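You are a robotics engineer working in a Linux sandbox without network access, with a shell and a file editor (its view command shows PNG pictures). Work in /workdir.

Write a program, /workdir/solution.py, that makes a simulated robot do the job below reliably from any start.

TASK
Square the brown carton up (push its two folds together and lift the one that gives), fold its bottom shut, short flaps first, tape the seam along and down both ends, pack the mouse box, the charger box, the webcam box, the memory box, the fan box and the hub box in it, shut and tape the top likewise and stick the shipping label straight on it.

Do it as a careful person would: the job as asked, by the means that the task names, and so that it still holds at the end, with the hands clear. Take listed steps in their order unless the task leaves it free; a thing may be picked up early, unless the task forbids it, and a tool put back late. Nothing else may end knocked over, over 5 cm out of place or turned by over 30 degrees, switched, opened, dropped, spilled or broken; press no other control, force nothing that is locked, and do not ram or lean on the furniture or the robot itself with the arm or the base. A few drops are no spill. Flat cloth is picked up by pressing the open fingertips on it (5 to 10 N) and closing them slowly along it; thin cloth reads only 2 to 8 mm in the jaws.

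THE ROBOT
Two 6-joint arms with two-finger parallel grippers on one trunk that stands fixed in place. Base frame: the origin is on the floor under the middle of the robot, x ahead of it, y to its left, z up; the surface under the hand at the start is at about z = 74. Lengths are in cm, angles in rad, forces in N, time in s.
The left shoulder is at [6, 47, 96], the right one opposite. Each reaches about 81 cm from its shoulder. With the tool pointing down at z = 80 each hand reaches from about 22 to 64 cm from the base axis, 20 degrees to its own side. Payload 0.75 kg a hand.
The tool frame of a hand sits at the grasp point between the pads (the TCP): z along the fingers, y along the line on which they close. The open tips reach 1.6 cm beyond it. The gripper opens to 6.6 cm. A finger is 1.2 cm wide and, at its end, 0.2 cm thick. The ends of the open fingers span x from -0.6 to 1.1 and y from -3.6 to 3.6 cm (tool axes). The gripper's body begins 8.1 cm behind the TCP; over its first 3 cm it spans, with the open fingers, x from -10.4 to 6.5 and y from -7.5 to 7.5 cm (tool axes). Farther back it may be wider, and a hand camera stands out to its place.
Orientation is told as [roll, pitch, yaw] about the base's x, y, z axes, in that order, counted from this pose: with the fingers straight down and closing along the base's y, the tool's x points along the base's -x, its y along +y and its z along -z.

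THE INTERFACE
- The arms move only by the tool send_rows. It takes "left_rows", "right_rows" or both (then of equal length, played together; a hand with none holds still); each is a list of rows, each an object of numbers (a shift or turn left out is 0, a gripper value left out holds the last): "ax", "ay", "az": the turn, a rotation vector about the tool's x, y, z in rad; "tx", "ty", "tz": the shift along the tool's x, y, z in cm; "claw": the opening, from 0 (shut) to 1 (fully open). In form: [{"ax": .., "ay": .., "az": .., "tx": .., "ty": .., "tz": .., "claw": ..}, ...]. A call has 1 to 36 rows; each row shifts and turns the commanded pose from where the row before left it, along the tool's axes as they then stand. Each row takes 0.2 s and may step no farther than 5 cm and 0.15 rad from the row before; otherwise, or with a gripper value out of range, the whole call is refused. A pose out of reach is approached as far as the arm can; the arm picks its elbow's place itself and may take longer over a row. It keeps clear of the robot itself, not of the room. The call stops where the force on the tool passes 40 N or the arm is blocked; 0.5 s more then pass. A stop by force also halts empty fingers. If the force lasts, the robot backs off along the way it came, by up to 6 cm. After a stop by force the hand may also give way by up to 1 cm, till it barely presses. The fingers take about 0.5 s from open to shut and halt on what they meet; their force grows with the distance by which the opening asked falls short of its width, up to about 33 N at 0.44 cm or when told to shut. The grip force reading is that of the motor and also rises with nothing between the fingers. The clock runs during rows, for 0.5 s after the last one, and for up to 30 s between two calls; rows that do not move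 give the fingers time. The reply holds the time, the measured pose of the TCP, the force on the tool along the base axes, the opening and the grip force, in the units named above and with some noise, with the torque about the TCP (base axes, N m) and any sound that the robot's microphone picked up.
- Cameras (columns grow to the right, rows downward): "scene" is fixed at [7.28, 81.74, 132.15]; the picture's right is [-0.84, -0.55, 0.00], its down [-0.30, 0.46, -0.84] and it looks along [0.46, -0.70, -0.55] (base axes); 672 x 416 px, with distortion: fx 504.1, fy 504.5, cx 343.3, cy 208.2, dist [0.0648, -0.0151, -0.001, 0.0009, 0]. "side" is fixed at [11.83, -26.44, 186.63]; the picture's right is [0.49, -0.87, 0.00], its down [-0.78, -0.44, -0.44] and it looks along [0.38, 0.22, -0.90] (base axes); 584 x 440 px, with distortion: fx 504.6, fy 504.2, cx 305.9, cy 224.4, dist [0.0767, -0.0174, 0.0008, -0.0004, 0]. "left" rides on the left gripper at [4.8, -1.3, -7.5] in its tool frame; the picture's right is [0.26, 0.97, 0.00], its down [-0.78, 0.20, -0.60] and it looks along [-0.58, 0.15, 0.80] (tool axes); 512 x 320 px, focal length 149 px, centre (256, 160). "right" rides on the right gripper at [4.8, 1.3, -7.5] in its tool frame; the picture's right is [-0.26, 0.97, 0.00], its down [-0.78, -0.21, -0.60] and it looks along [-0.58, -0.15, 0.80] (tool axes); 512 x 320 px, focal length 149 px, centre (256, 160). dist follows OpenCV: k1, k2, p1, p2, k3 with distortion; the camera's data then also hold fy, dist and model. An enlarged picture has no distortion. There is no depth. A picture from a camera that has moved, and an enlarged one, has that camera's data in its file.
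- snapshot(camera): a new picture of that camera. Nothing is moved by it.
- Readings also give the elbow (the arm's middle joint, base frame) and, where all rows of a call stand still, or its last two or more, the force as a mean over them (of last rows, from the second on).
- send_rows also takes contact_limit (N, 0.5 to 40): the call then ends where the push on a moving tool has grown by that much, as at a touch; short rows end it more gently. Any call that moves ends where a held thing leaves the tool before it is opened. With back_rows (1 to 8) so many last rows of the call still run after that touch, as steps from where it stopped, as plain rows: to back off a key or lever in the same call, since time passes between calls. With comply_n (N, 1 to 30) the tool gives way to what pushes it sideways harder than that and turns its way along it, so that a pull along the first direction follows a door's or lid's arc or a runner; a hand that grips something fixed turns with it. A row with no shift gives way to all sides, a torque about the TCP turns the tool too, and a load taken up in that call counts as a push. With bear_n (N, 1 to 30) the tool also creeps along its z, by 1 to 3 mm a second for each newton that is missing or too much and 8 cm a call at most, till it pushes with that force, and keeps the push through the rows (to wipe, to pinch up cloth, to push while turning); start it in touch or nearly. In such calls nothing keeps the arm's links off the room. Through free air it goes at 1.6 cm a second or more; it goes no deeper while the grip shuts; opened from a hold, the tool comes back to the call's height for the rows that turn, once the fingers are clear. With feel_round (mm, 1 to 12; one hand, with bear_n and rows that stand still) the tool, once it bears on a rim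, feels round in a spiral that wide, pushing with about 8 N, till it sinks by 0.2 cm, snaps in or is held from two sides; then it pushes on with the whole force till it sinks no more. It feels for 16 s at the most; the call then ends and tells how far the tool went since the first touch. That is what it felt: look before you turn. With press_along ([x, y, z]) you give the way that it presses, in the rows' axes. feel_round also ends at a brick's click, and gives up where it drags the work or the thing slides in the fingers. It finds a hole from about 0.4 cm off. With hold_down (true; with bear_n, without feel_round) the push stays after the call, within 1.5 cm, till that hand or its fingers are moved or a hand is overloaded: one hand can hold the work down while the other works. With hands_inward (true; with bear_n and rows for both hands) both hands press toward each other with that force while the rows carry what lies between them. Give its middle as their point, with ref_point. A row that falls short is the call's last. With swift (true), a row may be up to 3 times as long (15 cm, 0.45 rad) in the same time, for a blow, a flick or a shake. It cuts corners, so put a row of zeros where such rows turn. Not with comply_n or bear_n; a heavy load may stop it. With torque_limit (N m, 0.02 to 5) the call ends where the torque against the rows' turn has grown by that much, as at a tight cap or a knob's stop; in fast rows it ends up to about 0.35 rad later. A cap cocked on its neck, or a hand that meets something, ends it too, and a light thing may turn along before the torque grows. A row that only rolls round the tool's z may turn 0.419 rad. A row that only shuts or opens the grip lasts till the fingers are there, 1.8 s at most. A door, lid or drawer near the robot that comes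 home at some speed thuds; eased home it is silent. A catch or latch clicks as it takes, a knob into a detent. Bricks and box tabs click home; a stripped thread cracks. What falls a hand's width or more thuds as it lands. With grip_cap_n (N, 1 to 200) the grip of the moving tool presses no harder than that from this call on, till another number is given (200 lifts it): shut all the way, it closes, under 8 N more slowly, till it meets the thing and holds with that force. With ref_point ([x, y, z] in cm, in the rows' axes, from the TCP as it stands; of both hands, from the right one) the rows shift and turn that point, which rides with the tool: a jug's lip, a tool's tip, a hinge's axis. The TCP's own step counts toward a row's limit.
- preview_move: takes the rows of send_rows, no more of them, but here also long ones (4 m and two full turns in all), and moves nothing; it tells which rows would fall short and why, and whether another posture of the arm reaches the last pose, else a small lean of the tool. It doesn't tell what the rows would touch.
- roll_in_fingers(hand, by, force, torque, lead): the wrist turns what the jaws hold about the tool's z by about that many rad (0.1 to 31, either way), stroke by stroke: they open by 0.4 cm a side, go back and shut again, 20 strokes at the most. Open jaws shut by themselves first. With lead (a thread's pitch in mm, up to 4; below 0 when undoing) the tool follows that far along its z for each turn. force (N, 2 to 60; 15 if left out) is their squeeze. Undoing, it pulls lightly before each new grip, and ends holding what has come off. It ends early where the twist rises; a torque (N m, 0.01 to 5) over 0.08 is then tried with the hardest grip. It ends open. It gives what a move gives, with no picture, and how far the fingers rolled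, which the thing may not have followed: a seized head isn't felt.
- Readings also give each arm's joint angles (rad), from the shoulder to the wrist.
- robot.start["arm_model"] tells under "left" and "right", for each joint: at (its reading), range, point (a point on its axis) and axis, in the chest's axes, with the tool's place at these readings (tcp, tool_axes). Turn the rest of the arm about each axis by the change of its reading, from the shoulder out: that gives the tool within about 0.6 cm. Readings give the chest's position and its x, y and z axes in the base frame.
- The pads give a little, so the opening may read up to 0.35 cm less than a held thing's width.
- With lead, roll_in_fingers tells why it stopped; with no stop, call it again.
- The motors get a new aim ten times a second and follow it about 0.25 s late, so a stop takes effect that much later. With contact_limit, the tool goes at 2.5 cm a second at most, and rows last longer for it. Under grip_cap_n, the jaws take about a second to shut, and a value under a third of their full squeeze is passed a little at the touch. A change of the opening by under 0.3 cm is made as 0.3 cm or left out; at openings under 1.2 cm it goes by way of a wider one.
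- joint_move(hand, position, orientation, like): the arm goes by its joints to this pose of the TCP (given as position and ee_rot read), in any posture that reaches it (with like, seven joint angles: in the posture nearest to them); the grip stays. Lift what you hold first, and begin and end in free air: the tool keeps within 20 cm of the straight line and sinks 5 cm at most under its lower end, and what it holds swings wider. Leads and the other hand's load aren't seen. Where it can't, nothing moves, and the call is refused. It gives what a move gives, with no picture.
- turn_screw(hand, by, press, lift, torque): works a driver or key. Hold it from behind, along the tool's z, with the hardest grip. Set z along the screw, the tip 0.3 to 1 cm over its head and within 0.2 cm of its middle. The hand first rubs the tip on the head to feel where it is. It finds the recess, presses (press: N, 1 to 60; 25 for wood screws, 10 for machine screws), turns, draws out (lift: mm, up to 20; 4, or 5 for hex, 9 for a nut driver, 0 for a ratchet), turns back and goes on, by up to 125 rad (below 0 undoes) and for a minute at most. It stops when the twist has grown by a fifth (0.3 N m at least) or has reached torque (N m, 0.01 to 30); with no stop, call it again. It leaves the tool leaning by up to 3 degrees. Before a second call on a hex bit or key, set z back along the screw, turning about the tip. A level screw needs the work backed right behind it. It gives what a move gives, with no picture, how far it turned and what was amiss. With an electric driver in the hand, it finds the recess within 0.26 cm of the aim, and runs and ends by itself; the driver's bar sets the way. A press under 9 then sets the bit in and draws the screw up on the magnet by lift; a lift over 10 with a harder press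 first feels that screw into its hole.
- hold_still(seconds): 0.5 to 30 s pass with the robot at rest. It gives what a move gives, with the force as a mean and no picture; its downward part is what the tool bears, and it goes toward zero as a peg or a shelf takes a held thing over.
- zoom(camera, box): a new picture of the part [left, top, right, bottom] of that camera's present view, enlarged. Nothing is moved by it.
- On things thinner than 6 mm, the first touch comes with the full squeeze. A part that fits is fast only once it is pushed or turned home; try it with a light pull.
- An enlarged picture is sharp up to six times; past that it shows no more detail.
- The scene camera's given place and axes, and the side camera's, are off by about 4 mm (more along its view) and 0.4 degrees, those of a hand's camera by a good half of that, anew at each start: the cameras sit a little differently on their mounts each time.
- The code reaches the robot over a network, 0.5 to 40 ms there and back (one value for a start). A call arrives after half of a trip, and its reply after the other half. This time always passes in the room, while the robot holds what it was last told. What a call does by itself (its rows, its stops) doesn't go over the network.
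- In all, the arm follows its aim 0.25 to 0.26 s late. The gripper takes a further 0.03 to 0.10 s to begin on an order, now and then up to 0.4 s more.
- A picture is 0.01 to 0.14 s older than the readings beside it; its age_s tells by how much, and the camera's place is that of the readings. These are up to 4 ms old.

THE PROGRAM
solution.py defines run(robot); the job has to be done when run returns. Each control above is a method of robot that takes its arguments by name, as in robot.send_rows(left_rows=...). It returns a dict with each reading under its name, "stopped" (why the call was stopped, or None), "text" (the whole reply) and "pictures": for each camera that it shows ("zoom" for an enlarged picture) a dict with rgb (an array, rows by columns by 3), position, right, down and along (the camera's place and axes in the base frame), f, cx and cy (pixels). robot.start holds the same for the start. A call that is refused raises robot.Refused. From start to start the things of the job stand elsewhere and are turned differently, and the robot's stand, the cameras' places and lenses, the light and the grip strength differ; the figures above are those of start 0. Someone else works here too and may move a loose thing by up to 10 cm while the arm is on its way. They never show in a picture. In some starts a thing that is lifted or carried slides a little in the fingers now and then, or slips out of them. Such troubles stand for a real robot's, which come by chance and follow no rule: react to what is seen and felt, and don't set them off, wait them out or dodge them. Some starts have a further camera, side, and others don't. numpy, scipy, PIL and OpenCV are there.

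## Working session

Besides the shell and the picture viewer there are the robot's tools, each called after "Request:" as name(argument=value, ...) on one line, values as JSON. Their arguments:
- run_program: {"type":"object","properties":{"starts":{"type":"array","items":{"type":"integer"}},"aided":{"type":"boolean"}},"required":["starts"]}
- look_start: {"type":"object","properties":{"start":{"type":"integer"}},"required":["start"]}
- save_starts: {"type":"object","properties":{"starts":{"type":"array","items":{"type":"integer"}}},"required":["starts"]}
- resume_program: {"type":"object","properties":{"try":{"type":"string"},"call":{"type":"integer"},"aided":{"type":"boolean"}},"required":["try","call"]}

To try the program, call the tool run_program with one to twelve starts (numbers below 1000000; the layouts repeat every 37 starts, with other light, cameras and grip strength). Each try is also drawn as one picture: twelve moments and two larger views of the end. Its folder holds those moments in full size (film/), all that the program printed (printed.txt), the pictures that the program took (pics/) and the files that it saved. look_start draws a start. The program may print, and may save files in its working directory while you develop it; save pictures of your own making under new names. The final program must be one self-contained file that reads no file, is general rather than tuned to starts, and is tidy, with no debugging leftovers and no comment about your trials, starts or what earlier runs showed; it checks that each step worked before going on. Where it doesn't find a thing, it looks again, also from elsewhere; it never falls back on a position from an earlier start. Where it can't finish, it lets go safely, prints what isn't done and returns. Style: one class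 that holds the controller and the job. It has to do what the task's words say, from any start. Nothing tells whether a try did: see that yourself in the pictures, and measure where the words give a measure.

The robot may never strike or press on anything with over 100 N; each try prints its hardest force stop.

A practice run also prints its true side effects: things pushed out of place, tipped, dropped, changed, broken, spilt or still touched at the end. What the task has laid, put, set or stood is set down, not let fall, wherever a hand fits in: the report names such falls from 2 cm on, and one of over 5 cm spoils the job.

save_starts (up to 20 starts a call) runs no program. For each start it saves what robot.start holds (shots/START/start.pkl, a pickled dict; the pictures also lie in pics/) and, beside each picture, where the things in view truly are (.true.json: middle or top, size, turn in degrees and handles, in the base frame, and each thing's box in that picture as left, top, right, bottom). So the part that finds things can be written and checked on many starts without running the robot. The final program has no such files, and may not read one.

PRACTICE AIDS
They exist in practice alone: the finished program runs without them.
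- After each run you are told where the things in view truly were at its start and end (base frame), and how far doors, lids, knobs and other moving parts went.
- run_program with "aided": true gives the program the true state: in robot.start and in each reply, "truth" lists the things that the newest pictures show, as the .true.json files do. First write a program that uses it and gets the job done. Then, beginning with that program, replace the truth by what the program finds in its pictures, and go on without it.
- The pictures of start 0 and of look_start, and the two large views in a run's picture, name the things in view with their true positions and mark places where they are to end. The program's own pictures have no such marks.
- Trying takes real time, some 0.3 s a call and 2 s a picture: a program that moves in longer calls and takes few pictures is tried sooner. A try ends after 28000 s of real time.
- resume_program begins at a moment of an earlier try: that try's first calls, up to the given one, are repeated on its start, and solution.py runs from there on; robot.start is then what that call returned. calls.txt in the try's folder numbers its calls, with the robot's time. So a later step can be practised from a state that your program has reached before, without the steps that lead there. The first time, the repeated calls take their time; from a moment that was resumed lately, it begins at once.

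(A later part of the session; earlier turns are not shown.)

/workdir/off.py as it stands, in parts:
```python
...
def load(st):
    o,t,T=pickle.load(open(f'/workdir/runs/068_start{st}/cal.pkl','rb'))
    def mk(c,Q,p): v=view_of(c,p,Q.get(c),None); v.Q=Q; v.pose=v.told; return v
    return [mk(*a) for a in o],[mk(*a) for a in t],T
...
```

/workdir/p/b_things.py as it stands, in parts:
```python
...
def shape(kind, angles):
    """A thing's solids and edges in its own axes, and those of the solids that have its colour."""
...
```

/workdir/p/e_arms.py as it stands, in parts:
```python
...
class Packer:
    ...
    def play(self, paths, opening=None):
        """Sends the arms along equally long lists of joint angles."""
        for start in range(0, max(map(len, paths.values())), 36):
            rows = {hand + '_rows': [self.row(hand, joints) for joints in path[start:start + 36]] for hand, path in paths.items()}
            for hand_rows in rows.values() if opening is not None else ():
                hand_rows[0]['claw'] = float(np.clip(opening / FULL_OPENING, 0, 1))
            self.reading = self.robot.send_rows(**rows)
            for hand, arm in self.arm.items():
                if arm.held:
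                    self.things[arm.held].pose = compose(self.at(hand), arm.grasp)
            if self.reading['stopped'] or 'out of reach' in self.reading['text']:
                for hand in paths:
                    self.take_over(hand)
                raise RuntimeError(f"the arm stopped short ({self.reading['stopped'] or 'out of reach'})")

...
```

Request:
run_program(starts=[0,2,3,5,9,30,6,19], aided=true)

```text
start 0: the program ran to its end; ended at 412 s after 311 calls; force stops 1, the hardest at 40 N; side effects: none; picture: runs/086_start0/film.png
truly, at the start (base frame, cm): brown carton middle [39.1, 2.4, 74.2], turned -73.0 degrees; mouse box middle [54.9, 21.6, 75.9], turned -101.0 degrees; brown carton inside top [34.8, 1.1, 82.3], turned -73.0 degrees; charger box middle [32.4, 23.2, 75.7], turned 78.0 degrees; webcam box middle [65.2, -10.1, 76.3], turned -109.0 degrees; memory box middle [42.1, 21.8, 75.0], turned -161.0 degrees; fan box middle [36.3, 41.8, 75.2], turned 177.0 degrees; hub box middle [66.7, 40.3, 75.2], turned -7.0 degrees; shipping label middle [47.0, -50.6, 81.5], turned -83.0 degrees; brown carton back bottom flap middle [35.1, -15.5, 75.1], turned to 0.0 degrees (shut 90.0, open 0.0); brown carton back wall middle [43.8, -12.8, 75.1], turned to 178.0 degrees (shut 90.0, open 0.0); brown carton front bottom flap middle [30.4, -0.2, 74.2], turned to 0.0 degrees (shut 90.0, open 0.0); brown carton left bottom flap middle [29.9, 2.8, 74.8], turned to 0.0 degrees (shut 90.0, open 0.0); brown carton left wall middle [38.2, 5.3, 74.8], turned to 2.0 degrees (shut 90.0, open 0.0); brown carton back top flap middle [52.5, -10.2, 75.1], turned to 0.0 degrees (shut 90.0, open 0.0); brown carton front top flap middle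 [47.8, 5.1, 74.2], turned to 0.0 degrees (shut 90.0, open 0.0)
truly, at the end (base frame, cm): brown carton middle [45.5, 10.6, 74.2], turned -104.0 degrees; mouse box middle [53.5, 54.3, 75.9], turned -91.0 degrees; brown carton inside top [41.2, 11.7, 82.4], turned -104.0 degrees; charger box middle [32.7, 54.2, 75.7], turned 120.0 degrees; webcam box middle [59.7, 45.3, 76.3], turned 0.0 degrees; memory box middle [41.5, 50.8, 75.0], turned -60.0 degrees; fan box middle [36.3, 41.8, 75.2], turned 177.0 degrees; hub box middle [49.2, 45.3, 75.2], turned 120.0 degrees; shipping label middle [47.0, -50.6, 81.5], turned -83.0 degrees; label feeder middle [49.6, -50.3, 77.7], turned -83.0 degrees; red tape gun middle [44.0, -31.2, 76.9], turned -1.0 degrees
truly, parts that move: brown carton back bottom flap turns from 90 (shut) to 0 (open) degrees: 0 at the start, 0 to 0 on the way, 0 at the end; brown carton back wall turns from 90 (shut) to 0 (open) degrees: 178 at the start, 96 to 178 on the way, 157.9 at the end; brown carton front bottom flap turns from 90 (shut) to 0 (open) degrees: 0 at the start, -1.5 to 0.3 on the way, -0 at the end; brown carton left bottom flap turns from 90 (shut) to 0 (open) degrees: 0 at the start, -0.9 to 0.5 on the way, -0.9 at the end; brown carton left wall turns from 90 (shut) to 0 (open) degrees: 2 at the start, 2 to 84.1 on the way, 22.1 at the end; brown carton back top flap turns from 90 (shut) to 0 (open) degrees: 0 at the start, 0 to 0 on the way, 0 at the end; brown carton front top flap turns from 90 (shut) to 0 (open) degrees: 0 at the start, 0 to 0.8 on the way, 0.8 at the end; brown carton left top flap turns from 90 (shut) to 0 (open) degrees: 0 at the start, 0 to 0 on the way, 0 at the end
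Trouble: the arm stopped short (stopped in row 6 (right hand): the force on the tool passed its limit at 40 N (the readings are from after the stop); the commanded pose is now the measured one)
Trouble: the arm stopped short (out of reach)
Trouble: the arm finds no free way
Not done: square the carton up; stand it up; fold the short bottom flaps; shut and tape the bottom; turn the carton over; spread its long flaps; pack the hub box; pack the fan box; pack the memory box; pack the webcam box; pack the mouse box; pack the charger box; fold the short top flaps; push the carton to the tape gun; shut and tape the top; stick the label on; take the hands away

start 2: the program ran to its end; ended at 740 s after 428 calls; force stops 0; side effects: none; picture: runs/086_start2/film.png
truly, at the start (base frame, cm): brown carton middle [42.0, 12.6, 74.2], turned -89.0 degrees; mouse box middle [36.4, 30.5, 75.9], turned -1.0 degrees; brown carton inside top [37.5, 12.5, 82.3], turned -89.0 degrees; charger box middle [41.8, 40.4, 75.7], turned -80.0 degrees; webcam box middle [49.4, 29.5, 76.3], turned -32.0 degrees; memory box middle [69.6, 39.2, 75.0], turned 28.0 degrees; fan box middle [56.1, 42.7, 75.2], turned -35.0 degrees; hub box middle [61.8, 15.4, 75.2], turned 8.0 degrees; shipping label middle [57.3, -41.5, 81.5], turned -74.0 degrees; brown carton back bottom flap middle [33.1, -3.5, 75.1], turned to 0.0 degrees (shut 90.0, open 0.0); brown carton back wall middle [42.2, -3.4, 75.1], turned to 178.0 degrees (shut 90.0, open 0.0); brown carton back top flap middle [51.4, -3.2, 75.1], turned to 0.0 degrees (shut 90.0, open 0.0); brown carton front bottom flap middle [32.8, 12.5, 74.2], turned to 0.0 degrees (shut 90.0, open 0.0); red tape gun middle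 [45.2, -20.8, 76.9], turned -5.0 degrees; brown carton left bottom flap middle [33.2, 15.5, 74.8], turned to 0.0 degrees (shut 90.0, open 0.0); brown carton left wall middle [41.9, 15.6, 74.8], turned to 2.0 degrees (shut 90.0, open 0.0)
truly, at the end (base frame, cm): brown carton middle [36.8, -11.1, 87.1], turned -2.0 degrees; mouse box middle [49.1, 61.2, 75.9], turned 119.0 degrees; brown carton inside top [37.1, -2.9, 91.6], turned -2.0 degrees; charger box middle [43.0, 46.9, 75.7], turned -88.0 degrees; webcam box middle [54.9, 53.7, 76.3], turned -30.0 degrees; memory box middle [32.4, 53.8, 75.0], turned -150.0 degrees; fan box middle [56.1, 42.7, 75.2], turned -35.0 degrees; hub box middle [38.4, 61.2, 75.2], turned 150.0 degrees; shipping label middle [57.3, -41.5, 81.5], turned -74.0 degrees; label feeder middle [59.8, -40.8, 77.7], turned -74.0 degrees
truly, parts that move: brown carton back bottom flap turns from 90 (shut) to 0 (open) degrees: 0 at the start, -3.1 to 90.3 on the way, 51.5 at the end; brown carton back wall turns from 90 (shut) to 0 (open) degrees: 178 at the start, 45 to 178 on the way, 90.3 at the end; brown carton back top flap turns from 90 (shut) to 0 (open) degrees: 0 at the start, -1.3 to 1.7 on the way, 1.7 at the end; brown carton front bottom flap turns from 90 (shut) to 0 (open) degrees: 0 at the start, -0.1 to 90.3 on the way, 53.2 at the end; brown carton left bottom flap turns from 90 (shut) to 0 (open) degrees: 0 at the start, 0 to 141.4 on the way, 87.6 at the end; brown carton left wall turns from 90 (shut) to 0 (open) degrees: 2 at the start, 2 to 100.1 on the way, 89.7 at the end; brown carton left top flap turns from 90 (shut) to 0 (open) degrees: 0 at the start, 0 to 0 on the way, 0 at the end; brown carton front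 top flap turns from 90 (shut) to 0 (open) degrees: 0 at the start, 0 to 3.4 on the way, 0 at the end
Trouble: the arm stopped short (stopped in row 2 (right hand): the held thing left the tool; the commanded pose is now the measured one)
Trouble: the gun is not to be seen
Trouble: the gun is not to be seen
Trouble: the gun is not to be seen
Not done: shut and tape the bottom; turn the carton over; spread its long flaps; pack the hub box; pack the fan box; pack the memory box; pack the webcam box; pack the mouse box; pack the charger box; fold the short top flaps; push the carton to the tape gun; shut and tape the top; stick the label on; take the hands away

start 3: the program ran to its end; ended at 1217 s after 843 calls; force stops 1, the hardest at 40 N; side effects: none; picture: runs/086_start3/film.png
truly, at the start (base frame, cm): brown carton middle [42.5, 5.9, 74.2], turned -77.0 degrees; mouse box middle [42.3, 24.4, 75.9], turned 79.0 degrees; brown carton inside top [38.2, 4.9, 82.3], turned -77.0 degrees; charger box middle [55.9, 46.9, 75.7], turned 85.0 degrees; webcam box middle [59.0, 33.6, 76.3], turned 60.0 degrees; memory box middle [46.5, 37.8, 75.0], turned -180.0 degrees; fan box middle [57.5, 20.2, 75.2], turned -49.0 degrees; hub box middle [35.9, 35.6, 75.2], turned -171.0 degrees; shipping label middle [61.4, -43.8, 81.5], turned -104.0 degrees; brown carton back bottom flap middle [37.2, -11.7, 75.1], turned to 0.0 degrees (shut 90.0, open 0.0); brown carton front bottom flap middle [33.6, 3.8, 74.2], turned to 0.0 degrees (shut 90.0, open 0.0); brown carton left bottom flap middle [33.3, 6.9, 74.8], turned to 0.0 degrees (shut 90.0, open 0.0); brown carton back wall middle [46.1, -9.7, 75.1], turned to 178.0 degrees (shut 90.0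, open 0.0); brown carton left wall middle [41.9, 8.8, 74.8], turned to 2.0 degrees (shut 90.0, open 0.0); brown carton back top flap middle [55.0, -7.6, 75.1], turned to 0.0 degrees (shut 90.0, open 0.0); brown carton front top flap middle [51.4, 7.9, 74.2], turned to 0.0 degrees (shut 90.0, open 0.0)
truly, at the end (base frame, cm): brown carton middle [32.4, -66.2, 79.3], turned 155.0 degrees; mouse box middle [35.0, -60.7, 76.3], turned 158.0 degrees; brown carton inside top [35.8, -58.8, 74.8], turned 155.0 degrees; charger box middle [35.7, -60.5, 79.9], turned -24.0 degrees; webcam box middle [38.2, -53.9, 77.0], turned -115.0 degrees; memory box middle [32.4, -52.9, 75.7], turned -24.0 degrees; fan box middle [41.5, -65.1, 75.9], turned 65.0 degrees; hub box middle [43.4, -57.6, 75.9], turned -22.0 degrees; shipping label middle [61.4, -43.8, 81.5], turned -104.0 degrees; brown carton right top flap middle [29.3, -55.8, 83.9], turned to 89.9 degrees (shut 90.0, open 0.0); brown carton back top flap middle [37.4, -55.0, 84.3], turned to 90.2 degrees (shut 90.0, open 0.0); brown carton front top flap middle [34.1, -62.5, 84.3], turned to 90.2 degrees (shut 90.0, open 0.0); brown carton right wall middle [25.6, -54.1, 79.3], turned to 89.4 degrees (shut 90.0, open 0.0); brown carton left top flap middle [42.2, -61.7, 83.9], turned to 89.9 degrees (shut 90.0, open 0.0); brown carton back wall middle [39.1, -51.3, 79.2], turned to 90.6 degrees (shut 90.0, open 0.0); brown carton back bottom flap middle [37.4, -55.0, 74.2], turned to 89.8 degrees (shut 90.0, open 0.0)
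truly, parts that move: brown carton back bottom flap turns from 90 (shut) to 0 (open) degrees: 0 at the start, -2.6 to 90.3 on the way, 89.8 at the end; brown carton front bottom flap turns from 90 (shut) to 0 (open) degrees: 0 at the start, -0.7 to 90.3 on the way, 89.9 at the end; brown carton left bottom flap turns from 90 (shut) to 0 (open) degrees: 0 at the start, -0.2 to 142.9 on the way, 89.7 at the end; brown carton back wall turns from 90 (shut) to 0 (open) degrees: 178 at the start, 45 to 178 on the way, 90.6 at the end; brown carton left wall turns from 90 (shut) to 0 (open) degrees: 2 at the start, 2 to 135 on the way, 89.4 at the end; brown carton back top flap turns from 90 (shut) to 0 (open) degrees: 0 at the start, -152.8 to 90.3 on the way, 90.2 at the end; brown carton front top flap turns from 90 (shut) to 0 (open) degrees: 0 at the start, -152.6 to 90.3 on the way, 90.2 at the end; brown carton left top flap turns from 90 (shut) to 0 (open) degrees: 0 at the start, 0 to 141.7 on the way, 89.9 at the end
Trouble: the arm stopped short (stopped in row 7 (right hand): the force on the tool passed its limit at 40 N (the readings are from after the stop); the commanded pose is now the measured one)
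Trouble: the tape does not run all along the seam and down both ends
Trouble: the arm stopped short (stopped in row 5 (right hand): the arm was blocked; the commanded pose is now the measured one)
Trouble: a pose is out of reach
Not done: shut and tape the top; stick the label on; take the hands away

start 5: the program ran to its end; ended at 600 s after 360 calls; force stops 1, the hardest at 40 N; side effects: none; picture: runs/086_start5/film.png
truly, at the start (base frame, cm): brown carton middle [41.7, -3.6, 74.2], turned -82.0 degrees; mouse box middle [34.0, 18.5, 75.9], turned 46.0 degrees; brown carton inside top [37.3, -4.2, 82.3], turned -82.0 degrees; charger box middle [35.3, 33.2, 75.7], turned -143.0 degrees; webcam box middle [60.9, 9.8, 76.3], turned 8.0 degrees; memory box middle [54.3, 34.9, 75.0], turned -154.0 degrees; fan box middle [51.9, 13.5, 75.2], turned -48.0 degrees; hub box middle [69.4, 30.0, 75.2], turned 24.0 degrees; shipping label middle [48.9, -55.9, 81.5], turned -86.0 degrees; brown carton front bottom flap middle [32.7, -4.9, 74.2], turned to 0.0 degrees (shut 90.0, open 0.0); brown carton left bottom flap middle [32.6, -1.8, 74.8], turned to 0.0 degrees (shut 90.0, open 0.0); brown carton left wall middle [41.3, -0.6, 74.8], turned to 2.0 degrees (shut 90.0, open 0.0); brown carton back bottom flap middle [34.9, -20.7, 75.1], turned to 0.0 degrees (shut 90.0, open 0.0); brown carton back wall middle [43.9, -19.4, 75.1], turned to 178.0 degrees (shut 90.0, open 0.0); brown carton left top flap middle [49.9, 0.6, 74.8], turned to 0.0 degrees (shut 90.0, open 0.0); brown carton front top flap middle [50.7, -2.3, 74.2], turned to 0.0 degrees (shut 90.0, open 0.0)
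truly, at the end (base frame, cm): brown carton middle [37.3, -4.4, 87.1], turned -8.0 degrees; mouse box middle [58.4, 49.1, 75.9], turned -149.0 degrees; brown carton inside top [38.4, 3.7, 91.6], turned -8.0 degrees; charger box middle [35.3, 33.2, 75.7], turned -143.0 degrees; webcam box middle [32.9, 52.3, 76.3], turned -180.0 degrees; memory box middle [54.3, 34.9, 75.0], turned -154.0 degrees; fan box middle [47.7, 49.2, 75.2], turned -90.0 degrees; hub box middle [40.7, 49.0, 75.2], turned 177.0 degrees; shipping label middle [48.9, -55.9, 81.5], turned -86.0 degrees; label feeder middle [51.4, -55.8, 77.7], turned -86.0 degrees; red tape gun middle [49.7, -39.9, 76.9], turned 4.0 degrees
truly, parts that move: brown carton front bottom flap turns from 90 (shut) to 0 (open) degrees: 0 at the start, -0.1 to 1.5 on the way, 1.3 at the end; brown carton left bottom flap turns from 90 (shut) to 0 (open) degrees: 0 at the start, 0 to 141.9 on the way, 85.9 at the end; brown carton left wall turns from 90 (shut) to 0 (open) degrees: 2 at the start, 2 to 98.5 on the way, 88 at the end; brown carton back bottom flap turns from 90 (shut) to 0 (open) degrees: 0 at the start, -2.6 to 90.3 on the way, 53 at the end; brown carton back wall turns from 90 (shut) to 0 (open) degrees: 178 at the start, 45 to 178 on the way, 92 at the end; brown carton left top flap turns from 90 (shut) to 0 (open) degrees: 0 at the start, 0 to 0 on the way, 0 at the end; brown carton front top flap turns from 90 (shut) to 0 (open) degrees: 0 at the start, -1.2 to 5.9 on the way, -0.8 at the end; brown carton back top flap turns from 90 (shut) to 0 (open) degrees: 0 at the start, -0.5 to 2.1 on the way, 2.1 at the end
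Trouble: the arm stopped short (stopped in row 6 (left hand): the force on the tool passed its limit at 40 N (the readings are from after the stop); the commanded pose is now the measured one)
Trouble: the long flaps do not shut
Trouble: the arm stopped short (out of reach)
Trouble: the feeder is not to be seen
Not done: shut and tape the bottom; turn the carton over; spread its long flaps; pack the hub box; pack the fan box; pack the memory box; pack the webcam box; pack the mouse box; pack the charger box; fold the short top flaps; push the carton to the tape gun; shut and tape the top; stick the label on; take the hands away

start 9: the program ran to its end; ended at 1423 s after 937 calls; force stops 0; side effects: none; picture: runs/086_start9/film.png
truly, at the start (base frame, cm): brown carton middle [40.9, 15.3, 74.2], turned -82.0 degrees; mouse box middle [39.3, 37.3, 75.9], turned 123.0 degrees; brown carton inside top [36.5, 14.7, 82.3], turned -82.0 degrees; charger box middle [37.7, 55.3, 75.7], turned -169.0 degrees; webcam box middle [62.6, 10.4, 76.3], turned -96.0 degrees; memory box middle [67.7, 36.6, 75.0], turned -47.0 degrees; fan box middle [51.7, 38.1, 75.2], turned -90.0 degrees; hub box middle [54.6, 57.9, 75.2], turned 49.0 degrees; shipping label middle [47.3, -32.7, 81.5], turned -85.0 degrees; brown carton back bottom flap middle [34.0, -1.8, 75.1], turned to 0.0 degrees (shut 90.0, open 0.0); brown carton back wall middle [43.1, -0.6, 75.1], turned to 178.0 degrees (shut 90.0, open 0.0); brown carton front bottom flap middle [31.9, 14.1, 74.2], turned to 0.0 degrees (shut 90.0, open 0.0); brown carton left bottom flap middle [31.9, 17.1, 74.8], turned to 0.0 degrees (shut 90.0, open 0.0); brown carton left wall middle [40.5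, 18.2, 74.8], turned to 2.0 degrees (shut 90.0, open 0.0); brown carton back top flap middle [52.1, 0.6, 75.1], turned to 0.0 degrees (shut 90.0, open 0.0); brown carton left top flap middle [49.2, 19.4, 74.8], turned to 0.0 degrees (shut 90.0, open 0.0)
truly, at the end (base frame, cm): brown carton middle [38.9, -9.0, 79.2], turned 177.0 degrees; mouse box middle [39.2, -4.0, 76.2], turned 177.0 degrees; brown carton inside top [39.4, -0.8, 74.8], turned 177.0 degrees; charger box middle [39.3, -3.5, 79.8], turned -3.0 degrees; webcam box middle [39.8, 3.8, 77.0], turned 88.0 degrees; memory box middle [33.2, -2.1, 75.7], turned -4.0 degrees; fan box middle [46.1, -5.2, 75.9], turned 86.0 degrees; hub box middle [45.6, 2.0, 75.9], turned -180.0 degrees; shipping label middle [44.3, -9.0, 84.3], turned -163.0 degrees; label feeder middle [49.9, -32.5, 77.7], turned -84.0 degrees
truly, parts that move: brown carton back bottom flap turns from 90 (shut) to 0 (open) degrees: 0 at the start, -2.6 to 90.3 on the way, 90 at the end; brown carton back wall turns from 90 (shut) to 0 (open) degrees: 178 at the start, 45 to 178 on the way, 90.5 at the end; brown carton front bottom flap turns from 90 (shut) to 0 (open) degrees: 0 at the start, -0.8 to 90.3 on the way, 90 at the end; brown carton left bottom flap turns from 90 (shut) to 0 (open) degrees: 0 at the start, 0 to 141 on the way, 89.7 at the end; brown carton left wall turns from 90 (shut) to 0 (open) degrees: 2 at the start, 2 to 98.5 on the way, 89.5 at the end; brown carton back top flap turns from 90 (shut) to 0 (open) degrees: 0 at the start, -149.3 to 88.6 on the way, 88.1 at the end; brown carton left top flap turns from 90 (shut) to 0 (open) degrees: 0 at the start, 0 to 144.6 on the way, 89.6 at the end; brown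 carton front top flap turns from 90 (shut) to 0 (open) degrees: 0 at the start, -154.9 to 90.3 on the way, 87.6 at the end
Trouble: the label does not lie straight on the carton
Trouble: the feeder is not to be seen
Trouble: the feeder is not to be seen
Trouble: the feeder is not to be seen
Not done: stick the label on; take the hands away

start 30: the program ran to its end; ended at 514 s after 306 calls; force stops 0; side effects: parcel mouse was dropped, not set down; mouse box was let fall 5 cm into its place; picture: runs/086_start30/film.png
truly, at the start (base frame, cm): brown carton middle [45.2, 17.3, 74.2], turned -92.0 degrees; mouse box middle [32.7, 36.4, 75.9], turned 46.0 degrees; brown carton inside top [40.7, 17.5, 82.3], turned -92.0 degrees; charger box middle [32.3, 59.6, 75.7], turned -149.0 degrees; webcam box middle [46.5, 38.4, 76.3], turned -137.0 degrees; memory box middle [54.6, 61.0, 75.0], turned 110.0 degrees; fan box middle [56.0, 36.6, 75.2], turned 7.0 degrees; hub box middle [49.0, 51.2, 75.2], turned -24.0 degrees; shipping label middle [43.2, -32.7, 81.5], turned -106.0 degrees; brown carton back bottom flap middle [35.4, 1.7, 75.1], turned to 0.0 degrees (shut 90.0, open 0.0); brown carton right bottom flap middle [35.7, -1.3, 74.5], turned to -0.0 degrees (shut 90.0, open 0.0); brown carton back wall middle [44.5, 1.4, 75.1], turned to 178.0 degrees (shut 90.0, open 0.0); brown carton right wall middle [44.4, -1.7, 74.5], turned to 2.0 degrees (shut 90.0, open 0.0); brown carton front bottom flap middle [36.1, 17.7, 74.2], turned to 0.0 degrees (shut 90.0, open 0.0); brown carton left bottom flap middle [36.6, 20.7, 74.8], turned to 0.0 degrees (shut 90.0, open 0.0); brown carton left wall middle [45.3, 20.3, 74.8], turned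 to 2.0 degrees (shut 90.0, open 0.0)
truly, at the end (base frame, cm): brown carton middle [45.2, 17.3, 74.2], turned -92.0 degrees; mouse box middle [32.6, 36.8, 75.9], turned 47.0 degrees; brown carton inside top [40.7, 17.5, 82.3], turned -92.0 degrees; charger box middle [32.3, 59.6, 75.7], turned -149.0 degrees; webcam box middle [40.9, 66.2, 76.3], turned -60.0 degrees; memory box middle [54.6, 61.0, 75.0], turned 110.0 degrees; fan box middle [43.7, 58.7, 75.2], turned 31.0 degrees; hub box middle [49.0, 51.2, 75.2], turned -24.0 degrees; shipping label middle [43.2, -32.7, 81.5], turned -106.0 degrees; label feeder middle [45.7, -33.4, 77.7], turned -106.0 degrees
truly, parts that move: brown carton back bottom flap turns from 90 (shut) to 0 (open) degrees: 0 at the start, 0 to 0 on the way, 0 at the end; brown carton right bottom flap turns from 90 (shut) to 0 (open) degrees: -0 at the start, -0 to -0 on the way, -0 at the end; brown carton back wall turns from 90 (shut) to 0 (open) degrees: 178 at the start, 178 to 178 on the way, 178 at the end; brown carton right wall turns from 90 (shut) to 0 (open) degrees: 2 at the start, 2 to 2 on the way, 2 at the end; brown carton front bottom flap turns from 90 (shut) to 0 (open) degrees: 0 at the start, 0 to 0 on the way, 0 at the end; brown carton left bottom flap turns from 90 (shut) to 0 (open) degrees: 0 at the start, 0 to 0 on the way, 0 at the end; brown carton left wall turns from 90 (shut) to 0 (open) degrees: 2 at the start, 2 to 2 on the way, 2 at the end; brown carton left top flap turns from 90 (shut) to 0 (open) degrees: 0 at the start, 0 to 0 on the way, 0 at the end
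Trouble: the arm stopped short (stopped in row 1 (left hand): the held thing left the tool; the commanded pose is now the measured one)
Trouble: the mouse is not to be seen
Trouble: the mouse is not to be seen
Trouble: the mouse is not to be seen
Not done: make room; square the carton up; stand it up; fold the short bottom flaps; shut and tape the bottom; turn the carton over; spread its long flaps; pack the hub box; pack the fan box; pack the memory box; pack the webcam box; pack the mouse box; pack the charger box; fold the short top flaps; push the carton to the tape gun; shut and tape the top; stick the label on; take the hands away

start 6: the program ran to its end; ended at 776 s after 558 calls; force stops 0; side effects: none; picture: runs/086_start6/film.png
truly, at the start (base frame, cm): brown carton middle [43.0, 13.0, 74.2], turned -90.0 degrees; mouse box middle [49.8, 50.6, 75.9], turned -77.0 degrees; brown carton inside top [38.5, 13.0, 82.3], turned -90.0 degrees; charger box middle [32.5, 31.7, 75.7], turned 103.0 degrees; webcam box middle [48.8, 29.0, 76.3], turned 131.0 degrees; memory box middle [64.0, 42.2, 75.0], turned 107.0 degrees; fan box middle [36.4, 49.2, 75.2], turned 29.0 degrees; hub box middle [64.3, 8.3, 75.2], turned -172.0 degrees; shipping label middle [53.5, -37.5, 81.5], turned -90.0 degrees; brown carton back bottom flap middle [33.9, -3.0, 75.1], turned to 0.0 degrees (shut 90.0, open 0.0); brown carton front bottom flap middle [33.9, 13.0, 74.2], turned to 0.0 degrees (shut 90.0, open 0.0); brown carton left bottom flap middle [34.3, 16.0, 74.8], turned to 0.0 degrees (shut 90.0, open 0.0); brown carton back wall middle [43.0, -3.0, 75.1], turned to 178.0 degrees (shut 90.0, open 0.0); brown carton left wall middle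 [43.0, 16.0, 74.8], turned to 2.0 degrees (shut 90.0, open 0.0); brown carton back top flap middle [52.1, -3.0, 75.1], turned to 0.0 degrees (shut 90.0, open 0.0); brown carton front top flap middle [52.1, 13.0, 74.2], turned to 0.0 degrees (shut 90.0, open 0.0)
truly, at the end (base frame, cm): brown carton middle [36.7, -0.2, 79.2], turned 179.0 degrees; mouse box middle [49.8, 50.6, 75.9], turned -77.0 degrees; brown carton inside top [36.9, 7.9, 74.8], turned 179.0 degrees; charger box middle [41.0, 58.9, 75.7], turned -150.0 degrees; webcam box middle [32.2, 57.3, 76.3], turned -150.0 degrees; memory box middle [64.0, 42.2, 75.0], turned 107.0 degrees; fan box middle [57.9, 59.0, 75.2], turned 120.0 degrees; hub box middle [42.4, 9.8, 75.9], turned 0.0 degrees; shipping label middle [53.5, -37.5, 81.5], turned -90.0 degrees; brown carton back top flap middle [37.0, 20.2, 84.5], turned to -86.8 degrees (shut 90.0, open 0.0); label feeder middle [56.1, -37.5, 77.7], turned -90.0 degrees
truly, parts that move: brown carton back bottom flap turns from 90 (shut) to 0 (open) degrees: 0 at the start, -2.8 to 90.3 on the way, 90 at the end; brown carton front bottom flap turns from 90 (shut) to 0 (open) degrees: 0 at the start, -0.5 to 90.3 on the way, 90.1 at the end; brown carton left bottom flap turns from 90 (shut) to 0 (open) degrees: 0 at the start, 0 to 142.6 on the way, 89.7 at the end; brown carton back wall turns from 90 (shut) to 0 (open) degrees: 178 at the start, 45 to 178 on the way, 90.5 at the end; brown carton left wall turns from 90 (shut) to 0 (open) degrees: 2 at the start, 2 to 99.3 on the way, 89.5 at the end; brown carton back top flap turns from 90 (shut) to 0 (open) degrees: 0 at the start, -148.3 to 1.5 on the way, -86.8 at the end; brown carton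 front top flap turns from 90 (shut) to 0 (open) degrees: 0 at the start, -154.4 to 1.4 on the way, -90.3 at the end; brown carton left top flap turns from 90 (shut) to 0 (open) degrees: 0 at the start, 0 to 0.4 on the way, 0.4 at the end
Trouble: the fan box does not go down into the carton
Trouble: the fan box does not go down into the carton
Trouble: the fan box does not go down into the carton
Not done: pack the fan box; pack the memory box; pack the webcam box; pack the mouse box; pack the charger box; fold the short top flaps; push the carton to the tape gun; shut and tape the top; stick the label on; take the hands away

start 19: the program ran to its end; ended at 1090 s after 762 calls; force stops 0; side effects: none; picture: runs/086_start19/film.png
truly, at the start (base frame, cm): brown carton middle [29.0, 15.2, 74.2], turned -82.0 degrees; mouse box middle [58.6, 12.4, 75.9], turned 23.0 degrees; brown carton inside top [24.6, 14.6, 82.3], turned -82.0 degrees; charger box middle [38.5, 45.0, 75.7], turned 37.0 degrees; webcam box middle [52.2, -2.4, 76.3], turned -170.0 degrees; memory box middle [55.6, 53.1, 75.0], turned -70.0 degrees; fan box middle [41.4, 32.0, 75.2], turned 136.0 degrees; hub box middle [58.3, 42.4, 75.2], turned -130.0 degrees; shipping label middle [43.7, -37.6, 81.5], turned -109.0 degrees; label feeder middle [46.2, -38.4, 77.7], turned -109.0 degrees; brown carton left top flap middle [37.3, 19.3, 74.8], turned to 0.0 degrees (shut 90.0, open 0.0); brown carton left wall middle [28.6, 18.2, 74.8], turned to 2.0 degrees (shut 90.0, open 0.0); brown carton front top flap middle [38.1, 16.4, 74.2], turned to 0.0 degrees (shut 90.0, open 0.0); brown carton left bottom flap middle [19.9, 17.0, 74.8], turned to 0.0 degrees (shut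 90.0, open 0.0); red tape gun middle [42.2, -20.9, 76.9], turned -7.0 degrees; brown carton front bottom flap middle [19.9, 14.0, 74.2], turned to 0.0 degrees (shut 90.0, open 0.0)
truly, at the end (base frame, cm): brown carton middle [37.6, -12.2, 79.2], turned 179.0 degrees; mouse box middle [37.9, -7.2, 76.2], turned -2.0 degrees; brown carton inside top [37.8, -4.0, 74.8], turned 179.0 degrees; charger box middle [37.6, -6.5, 79.8], turned 179.0 degrees; webcam box middle [37.9, 0.7, 77.0], turned 92.0 degrees; memory box middle [31.1, -5.6, 75.7], turned -1.0 degrees; fan box middle [44.5, -7.6, 75.9], turned -92.0 degrees; hub box middle [43.5, -0.8, 75.9], turned -4.0 degrees; shipping label middle [37.8, -8.1, 84.5], turned -92.0 degrees; label feeder middle [46.2, -38.4, 77.7], turned -109.0 degrees
truly, parts that move: brown carton left top flap turns from 90 (shut) to 0 (open) degrees: 0 at the start, 0 to 144.8 on the way, 89.9 at the end; brown carton left wall turns from 90 (shut) to 0 (open) degrees: 2 at the start, 2 to 97 on the way, 89.7 at the end; brown carton front top flap turns from 90 (shut) to 0 (open) degrees: 0 at the start, -152.2 to 90.3 on the way, 90.2 at the end; brown carton left bottom flap turns from 90 (shut) to 0 (open) degrees: 0 at the start, 0 to 142.6 on the way, 89.7 at the end; brown carton front bottom flap turns from 90 (shut) to 0 (open) degrees: 0 at the start, -0.4 to 90.3 on the way, 90 at the end; brown carton back top flap turns from 90 (shut) to 0 (open) degrees: 0 at the start, -152.8 to 90.3 on the way, 90.2 at the end; brown carton back wall turns from 90 (shut) to 0 (open) degrees: 178 at the start, 45 to 178 on the way, 90.4 at the end; brown carton back bottom flap turns from 90 (shut) to 0 (open) degrees: 0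 at the start, -2.6 to 90.3 on the way, 90 at the end
```

```bash
cd /workdir && N=7 W=200 ./sm | sed -E "s/RuntimeError//; s/the commanded pose is now the measured one//; s/\(the readings are from after the stop\);//; s/the arm stopped short //" | grep -v STOPPED
```

```text
== 086_start0: STEP 2 square the carton up  call 278 t 370 real 286 | END call 311 t 408 real 320
ERROR 2 201 ('(stopped in row 6 (right hand): the force on the tool passed its limit at 40 N  the commanded pose is now the mea
    251 left hand out of reach, approached as far as the arm can: row 10 (row 10: the arm can't take that pose from this posture; short by 3.4 cm and 0.087 rad)
ERROR 2 251 ('(out of reach)') ['square_up:1456', 'bend_past_square:1439', 'hover:1125', 'approach:1043', 'travel:1034']
ERROR 2 285 ('the arm finds no free way') ['square_up:1456', 'bend_past_square:1444', 'approach:1043', 'travel:1034', 'route:1030']
== 086_start2: STEP 5 shut and tape the bottom  call 244 t 420 real 310 | END call 428 t 740 real 510
   148 MISS carton lying [44.81 17.84 74.  ] yaw -100.4 [88.  0.  0.  0.  0.] q0.68 c0.37 moved 0.0 | err [ 0.31  0.24 -0.2 ] 0.6 bab=0 bat=0 baw=178 frt=0 leb=0 let=0 lew=2 rib=0 rit=0 riw=2 | hover:
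ERROR 5 280 ('(stopped in row 2 (right hand): the held thing left the tool; )') ['tape_seam:1766', 'tape_end:1720', 'settle:
   293 MISS gun gun [ 57.19  -3.78 103.01] yaw -6.3 q0.60 c0.44 moved 3.7 |  | recover:1879 recover:2007 <genexpr>:1894
   295 MISS gun gun [ 67.02  -6.71 102.78] yaw -19.3 q0.70 c0.25 moved 13.2 |  | recover:1879 recover:2007 <genexpr>:1894
   330 MISS gun gun [  9.95  42.62 103.22] yaw -56.2 q0.69 c0.08 moved 65.1 | err [-60.75  51.32  21.22] 151.8 tilt 90 | recover:1879 recover:2007 <genexpr>:1894
ERROR rec 330 ('the gun is not to be seen') ['recover:1879', 'find:1113']
== 086_start3: STEP 16 shut and tape the top  call 829 t 1184 real 848 | END call 843 t 1213 real 862
ERROR 2 141 ('(stopped in row 7 (right hand): the force on the tool passed its limit at 40 N  the commanded pose is now the mea
ERROR 16 738 ('the tape does not run all along the seam and down both ends') ['tape_seam:1783', 'check_tape:1994', 'check_tape:1757']
ERROR 16 764 ('(stopped in row 5 (right hand): the arm was blocked; )') ['tape_seam:1761', 'close_long_flaps:1552', 'move:97
   775 MISS carton crate [40.35 -7.58 79.2 ] yaw 3.8 [  3.  87. 123.  83.  89.] q0.39 c0.02 moved 3.1 | err [ 7.99 50.47 -0.1 ] 28.8 bab=90 bat=90 baw=91 frb=90 frt=90 let=90 lew=89 rit=90 riw=89 | re
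   777 MISS carton crate [ 66.09 -20.78  79.2 ] yaw 35.9 [15. 85. 93. 83. 80.] q0.52 c0.01 moved 31.6 | err [36.7  37.85 -0.1 ] -29.1 bab=90 bat=90 baw=91 frb=90 frt=90 let=90 lew=89 rit=90 riw=89 | r
== 086_start5: STEP 5 shut and tape the bottom  call 287 t 473 real 346 | END call 360 t 600 real 420
ERROR 5 260 ('(stopped in row 6 (left hand): the force on the tool passed its limit at 40 N  the commanded pose is now the meas
ERROR 5 304 ('the long flaps do not shut') ['tape_seam:1761', 'close_long_flaps:1555']
    305 left hand out of reach, approached as far as the arm can: row 1 (row 1: the arm can't take that pose from this posture; short by 0.0 cm and 0.052 rad)
ERROR rec 305 ('(out of reach)') ['recover:1874', 'release:922', 'grip:914']
   320 MISS feeder feeder [ 48.8  -55.61  81.5 ] yaw 4.5 q0.61 c0.42 moved 0.0 | err [-0.1   0.29  0.  ] 0.5 | recover:1879 recover:2007 <module>:74
   322 MISS feeder feeder [ 48.84 -55.6   81.5 ] yaw 4.4 q0.58 c0.42 moved 0.0 | err [-0.06  0.3   0.  ] 0.4 | recover:1879 recover:2007 <module>:74
== 086_start6: STEP 9 pack the fan box  call 500 t 721 real 516 | END call 558 t 774 real 555
ERROR 9 416 ('the fan box does not go down into the carton') ['pack:1360']
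ERROR 9 470 ('the fan box does not go down into the carton') ['pack:1360']
ERROR 9 527 ('the fan box does not go down into the carton') ['pack:1360']
== 086_start9: STEP 17 stick the label on  call 714 t 1012 real 719 | END call 937 t 1423 real 949
   745 MISS label label [37.39 -4.36 84.55] yaw -3.6 q0.64 c-0.07 moved 1.5 | err [-6.91  4.64  0.25] -20.6 | check_label:1835 stick_label:1829
ERROR 17 745 ('the label does not lie straight on the carton') ['stick_label:1829', 'check_label:1837']
   759 MISS feeder feeder [ 49.24 -30.01  81.5 ] yaw 5.2 q0.46 c0.18 moved 3.3 | err [  4.94 -21.01  -2.8 ] -11.8 | recover:1879 recover:2007 <genexpr>:1894
   761 MISS feeder feeder [ 46.39 -14.98  81.5 ] yaw -70.8 q0.53 c0.26 moved 17.5 | err [ 2.09 -5.98 -2.8 ] 2.2 | recover:1879 recover:2007 <genexpr>:1894
   809 MISS feeder feeder [75.09 20.85 81.5 ] yaw -64.9 q0.47 c0.27 moved 60.3 | err [30.79 29.85 -2.8 ] 8.1 | recover:1879 recover:2007 <genexpr>:1894
ERROR rec 809 ('the feeder is not to be seen') ['recover:1879', 'find:1113']
   823 MISS feeder feeder [ 49.23 -30.    81.5 ] yaw 5.1 q0.47 c0.17 moved 3.3 | err [  4.93 -21.    -2.8 ] -11.9 | recover:1879 recover:2007 <genexpr>:1894
== 086_start19: STEP 18 take the hands away  call 762 t 1089 real 804 | END call 762 t 1089 real 804
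   441 MISS fan fan [55.   63.29 75.2 ] yaw -16.2 q0.33 c-0.07 moved 2.2 | err [-6.5   3.29  0.  ] -17.2 tilt 0 | close_in:1137 take_box:1282 pack:1342
== 086_start30: STEP 1 make room wood_end 74.0 y0 20 call 52 t 102 real 117 | END call 306 t 514 real 316
ERROR 1 107 ('(stopped in row 1 (left hand): the held thing left the tool; )') ['make_room:1332', 'move_box:1324', 'set_box_
   124 MISS mouse mouse [32.49 37.78 83.02] yaw -44.0 q0.66 c0.23 moved 1.9 | err [-0.11  0.98  7.12] -1.0 tilt 0 | recover:1879 recover:2007 <genexpr>:1894
   126 MISS mouse mouse [31.22 49.53 83.02] yaw -64.0 q0.67 c0.07 moved 13.5 | err [-1.38 12.73  7.12] -21.0 tilt 0 | recover:1879 recover:2007 <genexpr>:1894
   174 MISS mouse mouse [17.5  22.57 83.02] yaw -48.0 q0.61 c0.49 moved 21.1 | err [-15.1  -14.23   7.12] -5.0 tilt 0 | recover:1879 recover:2007 <genexpr>:1894
ERROR rec 174 ('the mouse is not to be seen') ['recover:1879', 'find:1113']
   190 MISS mouse mouse [32.8  37.49 83.02] yaw -43.2 q0.64 c0.22 moved 1.5 | err [0.2  0.69 7.12] -0.2 tilt 0 | recover:1879 recover:2007 <genexpr>:1894
```

```bash
cd /workdir && c() { ./sl $1 $2 v | awk -v a=$3 -v b=$4 '{n=($1=="."?$2:$1)+0} n>=a&&n<=b' | sed -E 's/ [a-z_<>]+:[0-9]+ [a-z_<>]+:[0-9]+$//' | cut -c1-${5:-170}; }; declare -f c > /tmp/c.sh; echo S30; c 086_start30 1 96 108; echo S2; c 086_start2 5 262 284;  echo S0; c 086_start0 2 190 203; echo S3; c 086_start3 2 132 142
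```

```text
S30
 96 spot mouse mouse [33.21 36.1 75.9] yaw -43.8 q0.97 c0.81 moved 0.1 | err [0.51 -0.3 0.] 0.2 tilt 0 | hover:1126
 . 97 t164 l [33.3 35.7 80.4] lag[0.1 -0.4 0.2] F[1. -0. 2.] w6.44 close_in:1135
 . 98 t165 l [33.1 36.3 80.] lag[-0.1 0.2 -0.2] F[2. -1. 2.] w6.44 settle:942
 . 99 t166 l [33. 36.2 80.] lag[-0.2 0.1 -0.2] F[-1. 1. -4.] w6.44 settle:942
 . 100 t167 l [33.2 36. 80.2] lag[-0.1 -0.1 0.] F[-1. 2. -4.] w6.44 settle:942
 103 spot mouse mouse [33.25 36.1 75.9] yaw -43.8 q0.96 c0.79 moved 0.0 | err [0.55 -0.3 0.] 0.2 tilt 0 | close_in:1137
 . 104 t168 l [33.2 35.9 77.3] lag[0. -0.1 0.1] F[2. -1. 3.] w6.44 take_box:1285
 . 105 t169 l [33.2 36. 77.3] lag[-0. -0.1 0.1] F[3. -1. 9.] w5.47 grip:914
 . 106 t170 l [33.2 36.2 84.1] lag[0. 0.1 -0.1] F[-1. 0. -4.] w5.66 take_box:1296
 . 107 t172 l [33.6 36.2 84.4] lag[0. 0. 0.] F[-0. 0. -1.] w0.00 travel:1034
 . 108 t173 l [33.6 36.3 84.4] lag[0. 0.1 -0.] F[-2. 1. -2.] w2.00 grip:914
S2
 . 262 t446 r [41.1 -21.5 85.9] lag[0.4 0.2 0.] F[-5. -3. 1.] w4.60 travel:1034
 265 spot gun gun [45.64 -20.45 76.9] yaw -4.8 q0.97 c0.33 moved 0.0 | err [0.44 0.35 0.] 0.2 tilt 0 | hover:1126
 . 266 t447 r [40.8 -21.7 81.8] lag[0.1 0.1 -0.1] F[2. 0. 3.] w4.60 close_in:1135
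 269 spot gun gun [45.65 -20.47 76.9] yaw -4.8 q0.99 c0.32 moved 0.0 | err [0.45 0.33 0.] 0.2 tilt 0 | close_in:1137
 . 270 t449 r [40.8 -21.7 76.9] lag[0.1 0. -0.] F[2. 1. 2.] w4.60 grip_gun:1649
 . 271 t450 r [40.8 -21.7 76.8] lag[0.1 0.1 -0.1] F[1. -1. 10.] w2.18 grip:914
 . 272 t459 r [46.9 -24.5 117.2] lag[0.2 0.1 -0.3] F[8. -0. -4.] w2.18 T0.13 h5.6
 . 273 t462 r [50.7 -5.4 114.8] lag[-0.1 -0.1 0.1] F[-9. -4. -5.] w2.18 T0.15 h3.1
 276 gauge gun slid [-0.01 0.25 -0.2] [0.8 0.5 -0.] w 2.18 | err [0.19 0.32 -0.16] -3.1 tilt 91 |
 278 spot carton tube [37.36 -5.09 87.1] yaw -1.2 [0. 90. 90. 88. 90.] q0.93 c0.63 moved 0.0 | err [0.35 0.27 0.] -0.2 bab=88 baw=90 frb=90 leb=90 lew=90 rib=90 riw=90 | 
 . 279 t464 r [51.2 -5.6 108.] lag[0.1 -0.1 0.5] F[0. 1. -2.] w2.18 T0.09 h-3.6 roll:1703
 . 280 t466 r [51.3 -5.5 107.3] lag[0. 0. 0.] F[1. -0. -1.] w0.00 T0.02 h-4.2 settle:942
 . 281 t467 l [35.8 -5.6 94.1] lag[0.4 -0.9 3.] F[-1. -0. 5.] w1.91 grip:914
 . 282 t469 l [35.9 -0.9 99.4] lag[0.5 -0.3 2.6] F[4. -4. -2.] w1.99 back_off:1862
 . 283 t471 l [35.7 3.7 104.8] lag[0.3 0. 2.3] F[6. -5. -0.] w1.99 back_off:1862
 . 284 t472 r [51.3 -5.4 107.3] lag[-0.1 0.1 0.] F[3. 1. -1.] w1.99 grip:914
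S0
 190 spot carton lying [44.79 9.89 74.] yaw -99.7 [88. 0. 0. 0. 0.] q0.73 c0.53 moved 0.5 | err [-0.01 -0.11 -0.2] 0.3 bab=0 baw=178 frb=0 frt=0 leb=0 let=0 lew=2 rib=0 |
 . 191 t274 l [47.1 22.8 82.2] lag[0.1 0. -0.3] F[7. -3. -2.] w6.61 travel:1034
 . 192 t279 r [40. -18.9 82.2] lag[0.1 0.1 -0.1] F[6. 4. -4.] w6.61 travel:1034
 196 spot carton lying [44.86 9.87 74.] yaw -99.7 [88. 0. 0. 0. 0.] q0.78 c0.71 moved 0.1 | err [0.06 -0.13 -0.2] 0.3 bab=0 bat=0 baw=178 leb=0 let=0 lew=2 rib=0 rit=0 ri
 . 197 t281 l [47.5 22.8 76.7] lag[0.4 0. 0.2] F[2. -0. 1.] w6.61 r [40.2 -19. 76.5] lag[0.3 0.1 0.1] F[-4. -2. 3.] w6.61
 . 198 t282 l [46.7 22.6 76.1] lag[-0.4 -0.1 -0.4] F[5. -2. -3.] w6.61 r [40. -18.9 76.4] lag[0.1 0.1 0.1] F[1. 1. 2.] w6.61 settle:942
 . 199 t283 l [47.2 22.9 76.5] lag[0.1 0.1 -0.] F[-4. 1. -1.] w6.61 r [39.6 -19. 76.2] lag[-0.3 0.1 -0.2] F[4. 1. -3.] w6.61 settle:942
 . 200 t284 r [40. -19.2 76.3] lag[0.1 -0.1 -0.1] F[-0. -0. -2.] w6.61 settle:942
 . 201 t286 l [47.2 22.4 75.9] lag[0. 0. 0.] F[-2. 1. 3.] w6.57 r [40.3 -18.4 75.9] lag[0. 0. 0.] F[0. 2. 3.] w6.61
 . 202 t287 l [47.5 22.4 76.] lag[0.3 -0.1 0.1] F[-4. 2. 0.] w6.61 grip:914
 . 203 t289 l [48. 24.1 84.4] lag[0.4 0. 0.8] F[-2. -0. -4.] w6.61 back_off:1862
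S3
 . 132 t213 r [39.2 -16.8 82.2] lag[-0.1 0. -0.1] F[5. 4. -2.] w6.60 travel:1034
 136 spot carton lying [44.93 11.84 74.] yaw -100.6 [88. 0. 0. 0. 0.] q0.77 c0.64 moved 0.1 | err [-0.07 -0.06 -0.2] 0.4 bab=0 bat=0 baw=178 frb=0 frt=0 leb=0 let=0 lew=2
 . 137 t215 l [47.3 24.7 76.4] lag[-0.1 -0. -0.1] F[1. 1. 1.] w6.60 r [39.8 -16.9 76.7] lag[0.2 0. 0.3] F[-3. -2. 3.] w6.60
 . 138 t216 r [39.7 -16.9 76.2] lag[0.1 0.1 -0.1] F[1. 1. 1.] w6.60 settle:942
 . 139 t217 l [47.2 24.7 76.4] lag[-0.1 -0. -0.1] F[-4. 2. -2.] w6.60 r [39.4 -17.2 76.] lag[-0.2 -0.2 -0.4] F[2. 2. -4.] w6.60 settle:942
 . 140 t218 r [39.4 -16.9 76.2] lag[-0.1 0.1 -0.2] F[4. 3. -4.] w6.60 settle:942
 . 141 t220 l [47.4 24.4 75.9] lag[0. 0. 0.] F[-2. 3. 7.] w6.48 r [40.2 -15.4 75.9] lag[0. 0. 0.] F[4. 7. 1.] w6.60
 . 142 t221 l [47.5 24.3 76.] lag[0.1 -0.1 0.1] F[-3. 1. -0.] w6.60 grip:914
```

```bash
cd /workdir && ls runs/086_start2/film runs/086_start2/pics | tail -22 | tr '\n' ' '; python3 - <<'EOF'
import cv2,glob,numpy as np,pickle
f=sorted(glob.glob('/workdir/runs/086_start2/f029[35]_gun.jpg')); print(f)
im=[cv2.imread(x) for x in f]; w=max(i.shape[1] for i in im)
cv2.imwrite('/workdir/v/m.png',np.vstack([np.pad(i,((0,0),(0,w-i.shape[1]),(0,0))) for i in im]))
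T=pickle.load(open('/workdir/runs/086_start2/f0330_gun.pkl','rb'))[-1]; print(T['red tape gun'])
EOF
```

```text
442_zoom.json 442_zoom.png 443_zoom.json 443_zoom.png 445_zoom.json 445_zoom.png 448_zoom.json 448_zoom.png 452_zoom.json 452_zoom.png 455_zoom.json 455_zoom.png 459_zoom.json 459_zoom.png 462_zoom.json 462_zoom.png 465_zoom.json 465_zoom.png 469_zoom.json 469_zoom.png 472_zoom.json 472_zoom.png ['/workdir/runs/086_start2/f0293_gun.jpg', '/workdir/runs/086_start2/f0295_gun.jpg']
{'name': 'red tape gun', 'centre': [70.7, -8.7, 82.0], 'size': [30.7, 12.5, 5.8], 'yaw': 152.0, 'tilt': 90, 'foot_top_z': [68.9, 95.2], 'handles': [[77.0, -12.1, 88.2]]}
```

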